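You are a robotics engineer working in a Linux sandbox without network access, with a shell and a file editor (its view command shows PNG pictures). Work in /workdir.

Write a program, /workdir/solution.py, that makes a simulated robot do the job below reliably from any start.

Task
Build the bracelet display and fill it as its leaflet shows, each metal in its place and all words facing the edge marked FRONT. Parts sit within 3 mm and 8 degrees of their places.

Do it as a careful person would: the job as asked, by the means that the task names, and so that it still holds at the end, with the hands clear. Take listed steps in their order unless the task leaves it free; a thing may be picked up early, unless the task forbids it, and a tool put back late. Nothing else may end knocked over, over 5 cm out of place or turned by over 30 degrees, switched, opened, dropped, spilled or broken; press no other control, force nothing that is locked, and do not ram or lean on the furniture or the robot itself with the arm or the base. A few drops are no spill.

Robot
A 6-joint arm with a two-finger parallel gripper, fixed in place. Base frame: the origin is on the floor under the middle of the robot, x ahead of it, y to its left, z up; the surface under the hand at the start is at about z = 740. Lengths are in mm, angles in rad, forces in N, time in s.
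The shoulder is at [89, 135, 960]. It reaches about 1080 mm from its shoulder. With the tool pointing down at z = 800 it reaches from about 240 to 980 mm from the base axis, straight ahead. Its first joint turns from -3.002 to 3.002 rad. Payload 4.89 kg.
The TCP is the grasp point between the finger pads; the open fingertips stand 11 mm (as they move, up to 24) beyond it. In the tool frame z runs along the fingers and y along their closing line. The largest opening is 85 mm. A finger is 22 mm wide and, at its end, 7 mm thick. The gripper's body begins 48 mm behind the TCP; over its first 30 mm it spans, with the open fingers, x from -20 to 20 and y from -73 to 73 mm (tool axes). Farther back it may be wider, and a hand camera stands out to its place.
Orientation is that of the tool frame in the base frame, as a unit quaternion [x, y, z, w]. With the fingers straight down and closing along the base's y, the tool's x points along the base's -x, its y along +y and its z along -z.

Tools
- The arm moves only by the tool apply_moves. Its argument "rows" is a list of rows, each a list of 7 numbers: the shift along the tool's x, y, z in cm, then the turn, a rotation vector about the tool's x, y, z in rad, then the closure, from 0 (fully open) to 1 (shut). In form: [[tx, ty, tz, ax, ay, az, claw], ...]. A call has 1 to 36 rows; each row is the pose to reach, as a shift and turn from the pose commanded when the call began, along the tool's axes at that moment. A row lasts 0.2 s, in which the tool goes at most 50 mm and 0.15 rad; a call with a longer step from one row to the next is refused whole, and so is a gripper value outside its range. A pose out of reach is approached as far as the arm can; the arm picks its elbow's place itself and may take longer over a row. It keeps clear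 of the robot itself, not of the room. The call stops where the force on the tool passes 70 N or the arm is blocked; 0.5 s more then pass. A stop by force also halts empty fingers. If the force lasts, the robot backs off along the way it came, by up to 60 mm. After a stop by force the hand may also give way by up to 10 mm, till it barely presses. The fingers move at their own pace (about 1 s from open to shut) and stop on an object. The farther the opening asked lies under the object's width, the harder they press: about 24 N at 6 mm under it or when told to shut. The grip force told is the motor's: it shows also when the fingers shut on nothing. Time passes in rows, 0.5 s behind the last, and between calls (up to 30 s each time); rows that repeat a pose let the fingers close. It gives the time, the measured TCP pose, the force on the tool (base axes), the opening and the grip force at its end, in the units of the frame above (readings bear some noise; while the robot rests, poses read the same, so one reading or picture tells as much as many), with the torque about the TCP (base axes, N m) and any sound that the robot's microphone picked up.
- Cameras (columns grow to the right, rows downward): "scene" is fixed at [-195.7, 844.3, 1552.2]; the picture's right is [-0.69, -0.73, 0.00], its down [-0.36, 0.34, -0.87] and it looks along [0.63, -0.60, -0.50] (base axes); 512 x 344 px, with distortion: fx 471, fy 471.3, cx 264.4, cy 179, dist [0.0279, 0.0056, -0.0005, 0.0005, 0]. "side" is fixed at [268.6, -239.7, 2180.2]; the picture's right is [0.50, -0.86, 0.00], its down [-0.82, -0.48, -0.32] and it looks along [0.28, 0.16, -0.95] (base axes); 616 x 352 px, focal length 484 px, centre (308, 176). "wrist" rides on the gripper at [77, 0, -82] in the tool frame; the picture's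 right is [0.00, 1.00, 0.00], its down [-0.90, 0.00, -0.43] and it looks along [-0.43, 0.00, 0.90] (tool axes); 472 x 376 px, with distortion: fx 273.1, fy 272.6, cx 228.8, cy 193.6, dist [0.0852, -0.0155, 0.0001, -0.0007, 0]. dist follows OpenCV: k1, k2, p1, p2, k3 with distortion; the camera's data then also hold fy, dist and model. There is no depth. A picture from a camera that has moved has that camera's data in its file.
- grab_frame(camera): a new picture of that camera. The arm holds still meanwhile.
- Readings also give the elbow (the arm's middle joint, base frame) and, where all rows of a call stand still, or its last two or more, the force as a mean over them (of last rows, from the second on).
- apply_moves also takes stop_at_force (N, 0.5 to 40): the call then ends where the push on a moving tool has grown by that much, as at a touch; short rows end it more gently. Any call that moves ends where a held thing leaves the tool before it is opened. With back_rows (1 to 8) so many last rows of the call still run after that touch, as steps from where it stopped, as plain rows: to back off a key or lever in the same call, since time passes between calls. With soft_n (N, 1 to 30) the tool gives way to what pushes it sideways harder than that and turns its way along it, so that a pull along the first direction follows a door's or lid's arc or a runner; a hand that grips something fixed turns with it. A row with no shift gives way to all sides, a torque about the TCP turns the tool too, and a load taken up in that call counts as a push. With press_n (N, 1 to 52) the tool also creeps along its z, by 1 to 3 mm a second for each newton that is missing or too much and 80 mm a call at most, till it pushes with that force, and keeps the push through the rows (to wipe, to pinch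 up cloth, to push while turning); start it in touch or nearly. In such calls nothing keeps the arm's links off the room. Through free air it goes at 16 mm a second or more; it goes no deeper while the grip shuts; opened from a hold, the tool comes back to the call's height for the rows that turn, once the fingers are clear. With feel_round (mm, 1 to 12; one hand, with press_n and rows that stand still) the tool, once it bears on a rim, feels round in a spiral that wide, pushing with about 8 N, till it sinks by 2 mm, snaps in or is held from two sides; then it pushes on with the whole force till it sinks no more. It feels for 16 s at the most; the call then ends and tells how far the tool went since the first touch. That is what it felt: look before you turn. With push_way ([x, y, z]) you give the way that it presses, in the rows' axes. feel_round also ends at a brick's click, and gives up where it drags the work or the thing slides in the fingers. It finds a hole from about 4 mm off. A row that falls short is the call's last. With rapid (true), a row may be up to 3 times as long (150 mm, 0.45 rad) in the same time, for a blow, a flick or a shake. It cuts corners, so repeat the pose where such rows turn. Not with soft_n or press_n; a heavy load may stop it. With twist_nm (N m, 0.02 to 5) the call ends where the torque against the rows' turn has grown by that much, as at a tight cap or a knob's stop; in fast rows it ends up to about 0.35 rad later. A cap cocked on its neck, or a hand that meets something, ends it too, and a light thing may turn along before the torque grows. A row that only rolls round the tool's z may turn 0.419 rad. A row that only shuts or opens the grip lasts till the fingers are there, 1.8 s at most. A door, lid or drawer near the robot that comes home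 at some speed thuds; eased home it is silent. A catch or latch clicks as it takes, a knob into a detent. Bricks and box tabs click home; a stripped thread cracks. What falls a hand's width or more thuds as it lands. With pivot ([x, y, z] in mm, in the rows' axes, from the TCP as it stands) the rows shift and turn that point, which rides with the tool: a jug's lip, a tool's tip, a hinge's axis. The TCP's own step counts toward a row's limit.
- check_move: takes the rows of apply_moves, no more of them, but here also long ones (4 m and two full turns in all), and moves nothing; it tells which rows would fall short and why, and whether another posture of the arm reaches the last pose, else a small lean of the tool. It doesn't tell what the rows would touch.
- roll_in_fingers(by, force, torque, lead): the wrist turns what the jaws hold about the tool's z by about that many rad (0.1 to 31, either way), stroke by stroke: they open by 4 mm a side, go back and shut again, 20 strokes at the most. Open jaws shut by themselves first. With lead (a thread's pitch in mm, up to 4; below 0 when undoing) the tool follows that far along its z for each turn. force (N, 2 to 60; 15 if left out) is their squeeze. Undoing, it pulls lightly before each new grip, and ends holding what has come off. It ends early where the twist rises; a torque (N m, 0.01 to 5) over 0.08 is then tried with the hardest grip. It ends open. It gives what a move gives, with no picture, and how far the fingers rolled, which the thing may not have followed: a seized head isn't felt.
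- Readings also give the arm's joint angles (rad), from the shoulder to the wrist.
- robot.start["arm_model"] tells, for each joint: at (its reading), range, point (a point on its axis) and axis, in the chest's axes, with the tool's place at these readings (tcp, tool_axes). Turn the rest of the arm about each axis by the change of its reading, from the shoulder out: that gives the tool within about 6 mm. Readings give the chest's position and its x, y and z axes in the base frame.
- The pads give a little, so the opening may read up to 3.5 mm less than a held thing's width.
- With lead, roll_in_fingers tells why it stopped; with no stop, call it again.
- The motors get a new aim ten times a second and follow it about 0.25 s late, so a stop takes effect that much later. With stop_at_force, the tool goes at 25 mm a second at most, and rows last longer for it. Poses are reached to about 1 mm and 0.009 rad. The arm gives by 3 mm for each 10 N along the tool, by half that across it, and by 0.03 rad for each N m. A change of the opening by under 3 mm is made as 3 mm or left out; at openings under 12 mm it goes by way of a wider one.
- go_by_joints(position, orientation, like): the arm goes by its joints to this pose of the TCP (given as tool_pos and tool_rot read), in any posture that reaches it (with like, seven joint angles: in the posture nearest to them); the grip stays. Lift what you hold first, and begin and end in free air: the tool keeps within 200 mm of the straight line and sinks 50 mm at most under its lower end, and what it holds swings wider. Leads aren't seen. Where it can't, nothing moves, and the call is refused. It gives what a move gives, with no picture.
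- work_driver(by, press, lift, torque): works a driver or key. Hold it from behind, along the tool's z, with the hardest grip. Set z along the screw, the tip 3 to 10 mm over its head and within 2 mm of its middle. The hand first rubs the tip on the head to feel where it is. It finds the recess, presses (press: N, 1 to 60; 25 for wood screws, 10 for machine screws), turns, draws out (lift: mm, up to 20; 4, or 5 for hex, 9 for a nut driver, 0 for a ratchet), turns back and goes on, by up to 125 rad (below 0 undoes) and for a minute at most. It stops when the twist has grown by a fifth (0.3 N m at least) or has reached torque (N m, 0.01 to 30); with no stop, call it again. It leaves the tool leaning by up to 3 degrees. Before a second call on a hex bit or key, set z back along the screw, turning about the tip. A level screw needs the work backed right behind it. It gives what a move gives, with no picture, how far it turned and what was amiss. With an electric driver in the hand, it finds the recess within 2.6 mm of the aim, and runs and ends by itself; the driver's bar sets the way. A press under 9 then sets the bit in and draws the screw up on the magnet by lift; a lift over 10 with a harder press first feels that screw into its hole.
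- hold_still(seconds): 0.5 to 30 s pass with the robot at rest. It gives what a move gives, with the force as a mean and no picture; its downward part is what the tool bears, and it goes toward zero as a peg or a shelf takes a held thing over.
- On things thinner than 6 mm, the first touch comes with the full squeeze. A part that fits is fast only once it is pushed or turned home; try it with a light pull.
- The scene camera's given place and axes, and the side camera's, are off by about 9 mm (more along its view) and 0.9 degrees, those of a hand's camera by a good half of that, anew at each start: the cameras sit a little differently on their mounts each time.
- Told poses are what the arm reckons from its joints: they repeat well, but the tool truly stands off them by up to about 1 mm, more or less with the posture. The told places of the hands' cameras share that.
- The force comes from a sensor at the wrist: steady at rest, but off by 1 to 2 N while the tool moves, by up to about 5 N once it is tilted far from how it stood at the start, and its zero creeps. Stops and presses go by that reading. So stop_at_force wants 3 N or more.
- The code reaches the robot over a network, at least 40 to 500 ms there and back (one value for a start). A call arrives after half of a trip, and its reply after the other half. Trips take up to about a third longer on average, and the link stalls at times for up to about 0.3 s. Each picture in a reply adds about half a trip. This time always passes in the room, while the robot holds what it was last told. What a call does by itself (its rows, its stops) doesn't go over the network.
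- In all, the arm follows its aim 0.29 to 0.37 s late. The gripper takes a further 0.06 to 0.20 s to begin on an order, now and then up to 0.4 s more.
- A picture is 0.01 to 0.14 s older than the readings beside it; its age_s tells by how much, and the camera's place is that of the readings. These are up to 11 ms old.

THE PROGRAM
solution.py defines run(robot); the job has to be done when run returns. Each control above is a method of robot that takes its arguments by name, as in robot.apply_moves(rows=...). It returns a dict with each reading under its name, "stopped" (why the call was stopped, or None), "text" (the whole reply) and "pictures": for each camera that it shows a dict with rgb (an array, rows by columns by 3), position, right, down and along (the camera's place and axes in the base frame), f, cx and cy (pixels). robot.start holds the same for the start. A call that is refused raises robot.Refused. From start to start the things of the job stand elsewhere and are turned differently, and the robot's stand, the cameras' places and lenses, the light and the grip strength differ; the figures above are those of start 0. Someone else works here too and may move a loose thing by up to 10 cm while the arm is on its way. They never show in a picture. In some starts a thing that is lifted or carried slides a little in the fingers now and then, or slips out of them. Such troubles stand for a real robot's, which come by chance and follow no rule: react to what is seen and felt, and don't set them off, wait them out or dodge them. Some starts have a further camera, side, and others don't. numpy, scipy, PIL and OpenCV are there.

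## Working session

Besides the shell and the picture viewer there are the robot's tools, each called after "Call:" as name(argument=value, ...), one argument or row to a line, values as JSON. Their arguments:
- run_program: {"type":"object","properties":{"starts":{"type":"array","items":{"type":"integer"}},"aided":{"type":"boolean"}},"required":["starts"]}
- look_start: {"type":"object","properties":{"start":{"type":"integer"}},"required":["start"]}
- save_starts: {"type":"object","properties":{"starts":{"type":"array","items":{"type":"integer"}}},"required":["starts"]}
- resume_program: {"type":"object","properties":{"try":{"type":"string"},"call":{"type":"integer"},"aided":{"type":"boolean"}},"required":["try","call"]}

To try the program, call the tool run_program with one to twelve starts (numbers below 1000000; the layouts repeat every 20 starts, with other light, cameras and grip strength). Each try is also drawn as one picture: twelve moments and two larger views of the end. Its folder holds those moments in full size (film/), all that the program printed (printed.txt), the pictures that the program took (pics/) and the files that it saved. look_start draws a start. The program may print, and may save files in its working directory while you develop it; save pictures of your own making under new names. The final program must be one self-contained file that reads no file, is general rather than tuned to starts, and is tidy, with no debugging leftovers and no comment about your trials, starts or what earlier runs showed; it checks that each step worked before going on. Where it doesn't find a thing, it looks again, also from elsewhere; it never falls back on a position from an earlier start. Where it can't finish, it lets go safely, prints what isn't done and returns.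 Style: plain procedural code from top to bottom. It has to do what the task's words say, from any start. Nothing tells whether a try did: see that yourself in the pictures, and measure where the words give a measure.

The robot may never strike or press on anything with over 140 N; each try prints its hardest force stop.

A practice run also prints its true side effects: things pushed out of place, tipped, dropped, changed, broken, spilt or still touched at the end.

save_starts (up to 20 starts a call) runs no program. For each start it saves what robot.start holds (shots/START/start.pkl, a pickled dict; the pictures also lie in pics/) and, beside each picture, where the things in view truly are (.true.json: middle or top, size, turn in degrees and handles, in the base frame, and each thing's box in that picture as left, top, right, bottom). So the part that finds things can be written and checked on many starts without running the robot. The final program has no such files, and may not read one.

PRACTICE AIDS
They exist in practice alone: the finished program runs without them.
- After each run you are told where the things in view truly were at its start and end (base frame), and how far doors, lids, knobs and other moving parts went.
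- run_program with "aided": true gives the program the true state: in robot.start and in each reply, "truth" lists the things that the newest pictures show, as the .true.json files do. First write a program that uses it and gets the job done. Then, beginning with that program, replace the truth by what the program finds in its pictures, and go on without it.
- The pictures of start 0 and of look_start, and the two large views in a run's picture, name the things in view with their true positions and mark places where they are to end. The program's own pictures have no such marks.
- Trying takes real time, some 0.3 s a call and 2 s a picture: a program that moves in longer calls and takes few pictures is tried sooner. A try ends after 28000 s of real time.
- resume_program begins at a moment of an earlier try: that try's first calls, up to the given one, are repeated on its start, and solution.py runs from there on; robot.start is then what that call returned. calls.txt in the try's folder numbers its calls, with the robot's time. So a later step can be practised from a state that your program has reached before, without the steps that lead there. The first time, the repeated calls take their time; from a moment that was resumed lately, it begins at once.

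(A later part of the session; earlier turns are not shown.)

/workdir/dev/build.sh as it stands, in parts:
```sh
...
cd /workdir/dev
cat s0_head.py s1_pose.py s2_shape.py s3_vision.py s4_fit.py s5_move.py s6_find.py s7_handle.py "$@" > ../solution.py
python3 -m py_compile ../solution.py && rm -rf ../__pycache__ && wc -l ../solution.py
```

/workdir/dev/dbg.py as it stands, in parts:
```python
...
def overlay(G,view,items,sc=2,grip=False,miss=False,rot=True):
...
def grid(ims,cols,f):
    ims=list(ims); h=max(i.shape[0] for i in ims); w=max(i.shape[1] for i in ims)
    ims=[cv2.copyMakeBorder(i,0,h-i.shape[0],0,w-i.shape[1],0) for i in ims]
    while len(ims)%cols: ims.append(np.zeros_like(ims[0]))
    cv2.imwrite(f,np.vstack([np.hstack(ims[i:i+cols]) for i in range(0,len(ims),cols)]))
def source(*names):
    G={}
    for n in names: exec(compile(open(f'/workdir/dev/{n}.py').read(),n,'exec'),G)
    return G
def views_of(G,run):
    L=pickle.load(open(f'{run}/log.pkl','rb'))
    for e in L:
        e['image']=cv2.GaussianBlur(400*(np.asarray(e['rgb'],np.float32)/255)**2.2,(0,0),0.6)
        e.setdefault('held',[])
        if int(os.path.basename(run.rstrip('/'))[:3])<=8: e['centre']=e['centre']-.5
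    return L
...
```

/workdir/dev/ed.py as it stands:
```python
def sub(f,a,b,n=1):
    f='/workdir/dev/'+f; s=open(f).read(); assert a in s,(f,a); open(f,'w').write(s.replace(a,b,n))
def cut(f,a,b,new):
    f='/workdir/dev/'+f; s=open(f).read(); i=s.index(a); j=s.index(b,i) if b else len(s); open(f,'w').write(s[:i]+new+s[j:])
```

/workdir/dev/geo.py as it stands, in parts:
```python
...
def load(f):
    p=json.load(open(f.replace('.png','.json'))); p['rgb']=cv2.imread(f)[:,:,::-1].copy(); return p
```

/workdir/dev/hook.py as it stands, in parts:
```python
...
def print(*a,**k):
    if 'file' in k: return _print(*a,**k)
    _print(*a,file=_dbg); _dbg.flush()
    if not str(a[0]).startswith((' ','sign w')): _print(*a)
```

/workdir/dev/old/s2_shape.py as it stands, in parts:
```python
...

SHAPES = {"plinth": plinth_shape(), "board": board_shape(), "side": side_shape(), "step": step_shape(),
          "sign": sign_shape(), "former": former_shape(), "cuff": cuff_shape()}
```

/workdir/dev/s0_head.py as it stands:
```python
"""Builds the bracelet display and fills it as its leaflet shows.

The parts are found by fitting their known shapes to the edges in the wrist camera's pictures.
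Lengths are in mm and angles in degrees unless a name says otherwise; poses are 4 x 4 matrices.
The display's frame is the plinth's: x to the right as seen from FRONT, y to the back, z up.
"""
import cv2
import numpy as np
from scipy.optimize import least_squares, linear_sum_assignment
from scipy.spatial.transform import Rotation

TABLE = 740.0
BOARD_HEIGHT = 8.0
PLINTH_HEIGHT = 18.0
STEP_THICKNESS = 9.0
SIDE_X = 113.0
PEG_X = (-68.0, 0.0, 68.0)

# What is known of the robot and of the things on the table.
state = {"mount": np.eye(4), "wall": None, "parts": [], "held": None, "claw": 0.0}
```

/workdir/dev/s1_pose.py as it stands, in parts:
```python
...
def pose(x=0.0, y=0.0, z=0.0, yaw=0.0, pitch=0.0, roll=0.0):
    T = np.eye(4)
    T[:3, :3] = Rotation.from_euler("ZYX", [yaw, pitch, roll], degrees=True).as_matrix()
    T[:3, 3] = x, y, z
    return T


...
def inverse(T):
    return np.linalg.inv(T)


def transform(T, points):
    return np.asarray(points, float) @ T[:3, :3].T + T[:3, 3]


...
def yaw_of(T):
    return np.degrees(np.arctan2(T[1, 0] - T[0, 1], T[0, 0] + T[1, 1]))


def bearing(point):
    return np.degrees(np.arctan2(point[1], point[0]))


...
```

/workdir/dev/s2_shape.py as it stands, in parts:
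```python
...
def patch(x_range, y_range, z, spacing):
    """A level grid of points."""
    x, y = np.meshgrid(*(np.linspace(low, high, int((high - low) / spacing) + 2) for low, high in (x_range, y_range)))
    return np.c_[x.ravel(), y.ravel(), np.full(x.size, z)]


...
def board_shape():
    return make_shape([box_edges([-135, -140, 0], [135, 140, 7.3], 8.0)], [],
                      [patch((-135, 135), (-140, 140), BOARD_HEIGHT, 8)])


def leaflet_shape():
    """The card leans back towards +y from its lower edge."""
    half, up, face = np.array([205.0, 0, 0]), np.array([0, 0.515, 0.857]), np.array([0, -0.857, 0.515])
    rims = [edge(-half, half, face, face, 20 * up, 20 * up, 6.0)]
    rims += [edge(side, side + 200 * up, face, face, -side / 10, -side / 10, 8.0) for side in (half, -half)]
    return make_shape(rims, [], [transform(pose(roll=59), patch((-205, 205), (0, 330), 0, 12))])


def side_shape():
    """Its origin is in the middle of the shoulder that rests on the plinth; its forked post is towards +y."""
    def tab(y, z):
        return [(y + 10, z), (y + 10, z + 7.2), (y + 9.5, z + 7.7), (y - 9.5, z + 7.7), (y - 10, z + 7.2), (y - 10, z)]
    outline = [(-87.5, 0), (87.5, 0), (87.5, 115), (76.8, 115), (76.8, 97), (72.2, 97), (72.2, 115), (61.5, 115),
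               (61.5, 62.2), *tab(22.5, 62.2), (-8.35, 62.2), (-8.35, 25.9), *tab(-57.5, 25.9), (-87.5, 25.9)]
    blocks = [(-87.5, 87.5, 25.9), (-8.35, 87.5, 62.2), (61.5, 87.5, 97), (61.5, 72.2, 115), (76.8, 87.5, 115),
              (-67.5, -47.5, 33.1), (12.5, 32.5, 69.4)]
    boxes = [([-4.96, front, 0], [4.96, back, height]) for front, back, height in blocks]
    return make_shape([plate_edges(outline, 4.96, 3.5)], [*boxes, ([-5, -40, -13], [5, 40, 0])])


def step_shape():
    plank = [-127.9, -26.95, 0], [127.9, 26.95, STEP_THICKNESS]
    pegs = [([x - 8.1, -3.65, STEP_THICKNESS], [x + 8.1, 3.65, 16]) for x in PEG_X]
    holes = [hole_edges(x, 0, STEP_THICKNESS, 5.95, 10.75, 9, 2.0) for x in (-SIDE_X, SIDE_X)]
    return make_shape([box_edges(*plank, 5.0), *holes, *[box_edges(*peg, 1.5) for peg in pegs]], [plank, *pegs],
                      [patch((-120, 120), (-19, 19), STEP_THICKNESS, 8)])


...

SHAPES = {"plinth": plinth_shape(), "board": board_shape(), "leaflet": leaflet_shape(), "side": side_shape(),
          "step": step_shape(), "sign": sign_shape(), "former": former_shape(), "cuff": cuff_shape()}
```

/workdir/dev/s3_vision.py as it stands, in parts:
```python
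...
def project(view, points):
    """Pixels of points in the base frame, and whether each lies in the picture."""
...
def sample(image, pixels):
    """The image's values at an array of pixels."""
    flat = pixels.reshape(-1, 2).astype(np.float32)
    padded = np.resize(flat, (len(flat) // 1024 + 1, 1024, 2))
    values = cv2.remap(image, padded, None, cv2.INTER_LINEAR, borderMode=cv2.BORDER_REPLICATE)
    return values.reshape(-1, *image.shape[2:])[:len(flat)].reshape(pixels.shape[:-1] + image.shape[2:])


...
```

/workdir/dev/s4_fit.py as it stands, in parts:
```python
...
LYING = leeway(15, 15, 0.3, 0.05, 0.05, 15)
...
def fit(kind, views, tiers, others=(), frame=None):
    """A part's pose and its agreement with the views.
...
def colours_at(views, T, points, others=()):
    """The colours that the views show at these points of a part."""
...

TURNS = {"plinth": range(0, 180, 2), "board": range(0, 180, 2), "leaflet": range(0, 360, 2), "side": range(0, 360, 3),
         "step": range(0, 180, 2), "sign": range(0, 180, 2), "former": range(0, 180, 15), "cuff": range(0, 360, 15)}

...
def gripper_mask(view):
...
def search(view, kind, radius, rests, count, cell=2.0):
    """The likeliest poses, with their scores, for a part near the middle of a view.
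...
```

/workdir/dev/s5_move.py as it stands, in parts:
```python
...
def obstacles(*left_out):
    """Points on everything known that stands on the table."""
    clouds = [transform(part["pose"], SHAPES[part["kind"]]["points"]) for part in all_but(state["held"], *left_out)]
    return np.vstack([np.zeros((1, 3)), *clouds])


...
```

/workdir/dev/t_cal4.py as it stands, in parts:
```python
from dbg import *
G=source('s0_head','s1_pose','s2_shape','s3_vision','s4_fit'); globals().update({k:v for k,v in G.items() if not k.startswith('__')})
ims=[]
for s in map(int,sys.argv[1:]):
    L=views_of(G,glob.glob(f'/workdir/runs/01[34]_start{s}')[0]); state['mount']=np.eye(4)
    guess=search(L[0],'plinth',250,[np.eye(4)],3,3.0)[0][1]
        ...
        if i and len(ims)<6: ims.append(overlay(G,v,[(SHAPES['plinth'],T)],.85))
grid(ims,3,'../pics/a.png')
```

```bash
cd /workdir/dev && cat > t_env.py <<'EOF'
from dbg import *
import time
G=source('s0_head','s1_pose','s2_shape','s3_vision','s4_fit','s5_move'); globals().update({k:v for k,v in G.items() if not k.startswith('__')})
cal=pickle.load(open('cal.pkl','rb')); ims=[]
def tint(colours): 
    l=np.log(colours+2); return l[...,[0,2]]-l[...,[1]]
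def bareness(views, points):
    total,count=np.zeros(len(points)),np.zeros(len(points))
    for view in views:
        pixels,inside=project(view,points); inside&=sample(gripper_mask(view),pixels)<.5
        total+=inside*np.exp(-np.sum((tint(sample(view['image'],pixels))-state['table_tint'])**2,-1)/0.2**2); count+=inside
    return np.where(count>0,total/np.maximum(count,1),np.nan)
for s in range(20):
    L=views_of(G,glob.glob(f'/workdir/runs/01[34]_start{s}')[0]); P,state['mount']=cal[s]; t0=time.time()
    F=pose(*P[:3,3],bearing(P[:,3]))
    state['table_tint']=np.median(tint(colours_at(L[:7],F,patch((-220,-150),(-120,120),0,10))),0)
    best=(0,)
    for turn in np.arange(-30,30.1,.5):
        T=F@pose(yaw=turn); x,y=np.meshgrid(np.arange(-250,251,20.),np.arange(-750,-380,3.))
        b=bareness(L[8:10],transform(T,np.c_[x.ravel(),y.ravel(),0*x.ravel()])).reshape(x.shape)
        rise=np.nan_to_num(sum(b[4+k:len(b)-4+k]-b[4-k:len(b)-4-k] for k in (1,2,3,4))/4).mean(1)
        best=max(best,(rise.max(),turn,y[4+rise.argmax(),0]))
    W=F@pose(yaw=best[1])@pose(y=best[2])
    fs=search(L[7],'leaflet',300,[np.eye(4)],6,3.0); o=[]
    for sc,T in fs[:6]:
        T,a=fit('leaflet',[L[0],L[1],L[7]],[([T],LYING)]); c=np.median(colours_at([L[7]],T@pose(roll=59),patch((-190,190),(10,100),0,10)).mean(1)) if len(colours_at([L[7]],T@pose(roll=59),patch((-190,190),(10,100),0,10))) else 0
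        D=inverse(W)@T; o.append((round(a,2),round(float(sc),2),round(float(c)),np.round([*D[:2,3]-transform(inverse(W),P[:3,3])[:2]*[1,0],yaw_of(D)]),T))
    o.sort(key=lambda x:-x[0])
    print(s,state['table_tint'],'wall',np.round(best,2),'yaw',round(yaw_of(W),1),'|',*[x[:4] for x in o[:2]])
    if s in (0,3,7,12,17,19):
        im=overlay(G,L[7],[(SHAPES['leaflet'],o[0][4])],.65); ims.append(im)
        im=L[8]['rgb'][...,::-1].copy()
        for p in project(L[8],transform(W,np.c_[np.arange(-300,300,20.),np.zeros((30,2))]))[0]: cv2.circle(im,tuple(np.int32(p)),2,(0,0,255),-1)
        ims.append(cv2.resize(im[::-1,::-1],None,fx=.65,fy=.65,interpolation=cv2.INTER_AREA))
grid(ims,4,'../pics/a.png')
EOF
python3 t_env.py | sed 's/array//g; s/np.float64//g'
```

```text
0 [-0.07 -0.35] wall [   0.89    1.5  -576.  ] yaw -0.0 | ((0.74), 0.7, 112, ([-49., 399., 180.])) ((0.62), 1.0, 255, ([196., 565., -90.]))
1 [-0.03 -0.38] wall [   0.88    1.   -582.  ] yaw 45.0 | ((0.58), 1.0, 246, ([184., 566., -91.])) ((0.23), 0.68, 50, ([172., 389., -95.]))
2 [-0.06 -0.36] wall [   0.77   10.   -573.  ] yaw -0.1 | ((0.59), 1.0, 230, ([182., 573., -90.])) ((0.53), 0.98, 100, ([383., 274., 157.]))
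3 [ 0.04 -0.32] wall [   0.82    6.5  -564.  ] yaw 44.7 | ((0.63), 0.69, 89, ([  3., 399., 179.])) ((0.62), 1.0, 235, ([218., 580., -89.]))
4 [ 0.14 -0.52] wall [   0.79   -4.   -591.  ] yaw 45.2 | ((0.51), 0.99, 232, ([212., 525., -88.])) ((0.45), 0.66, 213, ([207., 736., -89.]))
5 [ 0.05 -0.47] wall [   0.84    0.5  -591.  ] yaw 45.2 | ((0.57), 0.93, 198, ([236., 583., -90.])) ((0.33), 0.65, 32, ([ 51., 749., 180.]))
6 [-0.08 -0.28] wall [   0.87    9.   -594.  ] yaw 0.3 | ((0.68), 0.71, 174, ([-47., 401., 180.])) ((0.55), 1.0, 346, ([199., 574., -90.]))
7 [-0.03 -0.44] wall [   0.83   -1.5  -564.  ] yaw 45.3 | ((0.54), 0.96, 199, ([220., 576., -90.])) ((0.39), 0.77, 204, ([220., 695., -90.]))
8 [ 0.17 -0.55] wall [   0.88    2.   -576.  ] yaw 45.3 | ((0.56), 0.96, 245, ([193., 584., -90.])) ((0.25), 0.69, 64, ([105., 542., -91.]))
9 [ 0.05 -0.38] wall [   0.73    1.5  -576.  ] yaw 45.1 | ((0.64), 0.7, 105, ([-54., 400., 180.])) ((0.59), 0.96, 307, ([191., 576., -90.]))
10 [-0.08 -0.22] wall [   0.87    2.5  -570.  ] yaw 45.2 | ((0.62), 0.92, 144, ([224., 567., -90.])) ((0.41), 0.68, 163, ([447., 573., 179.]))
11 [-0.06 -0.33] wall [   0.69   13.   -543.  ] yaw 45.1 | ((0.48), 0.98, 380, ([196., 635., -91.])) ((0.33), 0.96, 152, ([401., 359., 164.]))
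12 [ 0.08 -0.42] wall [   0.84    6.   -573.  ] yaw 44.8 | ((0.71), 0.66, 102, ([ -51.,  401., -180.])) ((0.52), 0.96, 257, ([197., 572., -90.]))
13 [ 0.01 -0.44] wall [   0.85    5.5  -579.  ] yaw 45.0 | ((0.59), 1.0, 183, ([181., 545., -91.])) ((0.31), 0.66, 43, ([111., 526., -84.]))
14 [-0.05 -0.41] wall [   0.88    2.   -573.  ] yaw 45.3 | ((0.55), 0.95, 252, ([185., 576., -88.])) ((0.4), 0.85, 244, ([182., 692., -88.]))
15 [ 0.03 -0.41] wall [   0.83    2.   -573.  ] yaw 0.3 | ((0.6), 0.96, 200, ([199., 602., -89.])) ((0.47), 0.96, 197, ([200., 573., -89.]))
16 [ 0.1  -0.45] wall [   0.87    6.5  -573.  ] yaw 45.1 | ((0.68), 0.99, 289, ([189., 551., -89.])) ((0.57), 0.66, 38, ([ -46.,  469., -175.]))
17 [-0.13 -0.33] wall [   0.87   13.5  -549.  ] yaw 45.4 | ((0.62), 0.94, 361, ([248., 563., -90.])) ((0.49), 0.83, 125, ([190., 712.,  10.]))
18 [-0.02 -0.32] wall [   0.87   -1.5  -561.  ] yaw -45.1 | ((0.68), 0.67, 206, ([   4.,  401., -180.])) ((0.64), 0.67, 218, ([ -36.,  401., -180.]))
19 [ 0.01 -0.48] wall [   0.72   -8.5  -588.  ] yaw 44.6 | ((0.49), 0.92, 317, ([216., 580., -90.])) ((0.47), 0.79, 351, ([ 322.,  830., -159.]))
```

View /workdir/pics/a.png

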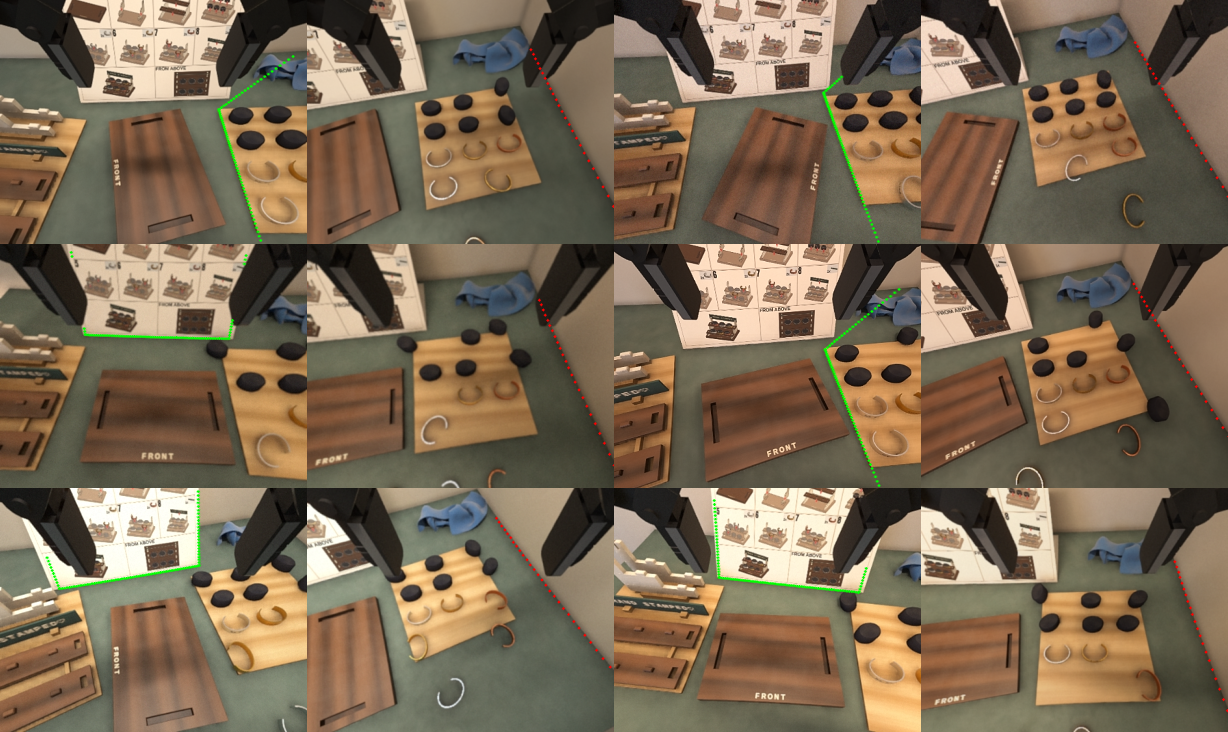

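```bash
cd /workdir/dev && python3 - <<'EOF'
from ed import *
cut('s2_shape.py','def leaflet_shape','def side_shape','')
sub('s2_shape.py','''"board": board_shape(), "leaflet": leaflet_shape(), "side": side_shape(),
          "step": step_shape(), "sign"''','''"board": board_shape(), "side": side_shape(), "step": step_shape(),
          "sign"''')
sub('s4_fit.py','''"leaflet": range(0, 360, 2), "side": range(0, 360, 3),
         "step": range(0, 180, 2), "sign"''','''"side": range(0, 360, 3), "step": range(0, 180, 2),
         "sign"''')
open('s4_fit.py','a').write('''

def tint_of(colours):
    """The logarithms of red over green and of blue over green."""
    logs = np.log(colours + 2)
    return logs[..., [0, 2]] - logs[..., [1]]


def brightness(colours):
    return np.log(colours.mean(-1) + 4)


def bareness(colours):
    """How much colours are like that of the bare table, from 0 to 1."""
    return np.exp(-np.sum((tint_of(colours) - state["table_tint"]) ** 2, -1) / 0.2 ** 2)


def measure_at(views, points, measure):
    """A measure of the colour at each point, as a mean over the views; not a number where none shows it."""
    total, count = 0.0, 0
    for view in views:
        pixels, inside = project(view, points)
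        inside &= sample(gripper_mask(view), pixels) < 0.5
        total, count = total + inside * measure(sample(view["image"], pixels)), count + inside
    return np.where(count > 0, total / np.maximum(count, 1), np.nan)


def border(views, guess, measure, length, along, across):
    """The straight border on the table, near the x axis of `guess`, over which a measure rises most towards +y.

    Returns the rise and the pose of the border's middle.
    """
    x, y = np.meshgrid(np.arange(-along - length / 2, along + length / 2, 5.0), np.arange(-across, across, 3.0))
    found = []
    for turn in np.arange(-25, 25, 0.5):
        T = guess @ pose(yaw=turn)
        values = measure_at(views, transform(T, np.stack([x, y, 0 * x], -1)), measure)
        rise = cv2.blur(np.nan_to_num(values[4:] - values[:-4]), (int(length / 5), 3), borderType=cv2.BORDER_CONSTANT)
        row, column = np.unravel_index(rise.argmax(), rise.shape)
        found.append((rise.max(), T @ pose(x[0, column], y[row + 2, 0])))
    return max(found, key=lambda pair: pair[0])
''')
sub('s0_head.py','"wall": None, ','"wall": None, "leaflet": np.zeros((1, 3)), ')
sub('s5_move.py','np.vstack([np.zeros((1, 3)), *clouds])','np.vstack([state["leaflet"], *clouds])')
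EOF
cat > t_env.py <<'EOF'
from dbg import *
import time
G=source('s0_head','s1_pose','s2_shape','s3_vision','s4_fit','s5_move'); globals().update({k:v for k,v in G.items() if not k.startswith('__')})
cal=pickle.load(open('cal.pkl','rb')); ims=[]
for s in range(20):
    L=views_of(G,glob.glob(f'/workdir/runs/01[34]_start{s}')[0]); P,state['mount']=cal[s]; t0=time.time()
    F=pose(*P[:3,3],bearing(P[:,3]))
    state['table_tint']=np.median(tint_of(colours_at(L[:7],F,patch((-220,-150),(-120,120),0,10))),0)
    a,W=border(L[8:9],F@pose(y=-570),bareness,400,80,180)
    b,K=border([L[0],L[7],L[8]],pose(*P[:3,3],yaw_of(W)-90)@pose(y=220),brightness,410,130,110)
    D=inverse(W)@K
    print(s,'wall %.2f %.1f'%(a,yaw_of(W)),transform(inverse(W),P[:3,3]).round(),'leaflet %.2f'%b,np.round([*D[:2,3]-transform(inverse(W),P[:3,3])[:2]*[1,0],yaw_of(D)]),round(time.time()-t0,1))
    if s in (0,4,11,15):
        im=L[7]['rgb'][...,::-1].copy()
        for p in project(L[7],transform(K@pose(roll=59),patch((-205,205),(0,300),0,60)))[0]: cv2.circle(im,tuple(np.int32(p)),3,(0,0,255),-1)
        ims.append(cv2.resize(im[::-1,::-1],None,fx=.65,fy=.65,interpolation=cv2.INTER_AREA))
grid(ims,4,'../pics/a.png')
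EOF
python3 t_env.py
```

```text
0 wall 0.72 -0.0 [ 55. 579.   0.] leaflet 1.55 [194. 579. -90.] 1.0
1 wall 0.71 45.0 [ 40. 585.   0.] leaflet 1.48 [181. 561. -92.] 1.0
2 wall 0.55 -0.1 [ 19. 573.   0.] leaflet 1.65 [182. 568. -90.] 1.0
3 wall 0.55 45.2 [ -1. 563.   0.] leaflet 1.59 [218. 583. -89.] 1.1
4 wall 0.74 44.7 [-40. 592.   0.] leaflet 1.68 [211. 532. -88.] 1.0
5 wall 0.61 45.2 [ 60. 591.   0.] leaflet 1.50 [236. 571. -90.] 1.0
6 wall 0.57 0.3 [129. 593.   0.] leaflet 1.53 [197. 578. -91.] 1.0
7 wall 0.67 45.3 [ 35. 564.   0.] leaflet 1.50 [218. 579. -90.] 1.0
8 wall 0.75 44.8 [ 40. 576.   0.] leaflet 1.51 [191. 581. -90.] 1.0
9 wall 0.51 44.6 [ 65. 576.   0.] leaflet 1.74 [191. 571. -90.] 1.0
10 wall 0.69 44.7 [ 70. 570.   0.] leaflet 1.60 [224. 580. -90.] 1.0
11 wall 0.62 45.1 [ 53. 543.   0.] leaflet 1.70 [195. 624. -90.] 1.0
12 wall 0.64 44.8 [ 90. 573.   0.] leaflet 1.67 [197. 578. -90.] 1.0
13 wall 0.62 44.5 [100. 577.   0.] leaflet 1.53 [179. 542. -90.] 0.9
14 wall 0.73 45.3 [ 45. 576.   0.] leaflet 1.58 [185. 580. -88.] 0.9
15 wall 0.62 -0.2 [ 55. 576.   0.] leaflet 1.64 [196. 610. -89.] 1.0
16 wall 0.61 45.1 [120. 572.   0.] leaflet 1.89 [189. 552. -88.] 1.0
17 wall 0.89 45.4 [ 53. 551.   0.] leaflet 1.45 [248. 571. -90.] 1.0
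18 wall 0.76 -44.6 [ 40. 561.   0.] leaflet 1.40 [206. 581. -90.] 1.0
19 wall 0.79 44.6 [-79. 588.   0.] leaflet 1.51 [215. 583. -90.] 1.1
```

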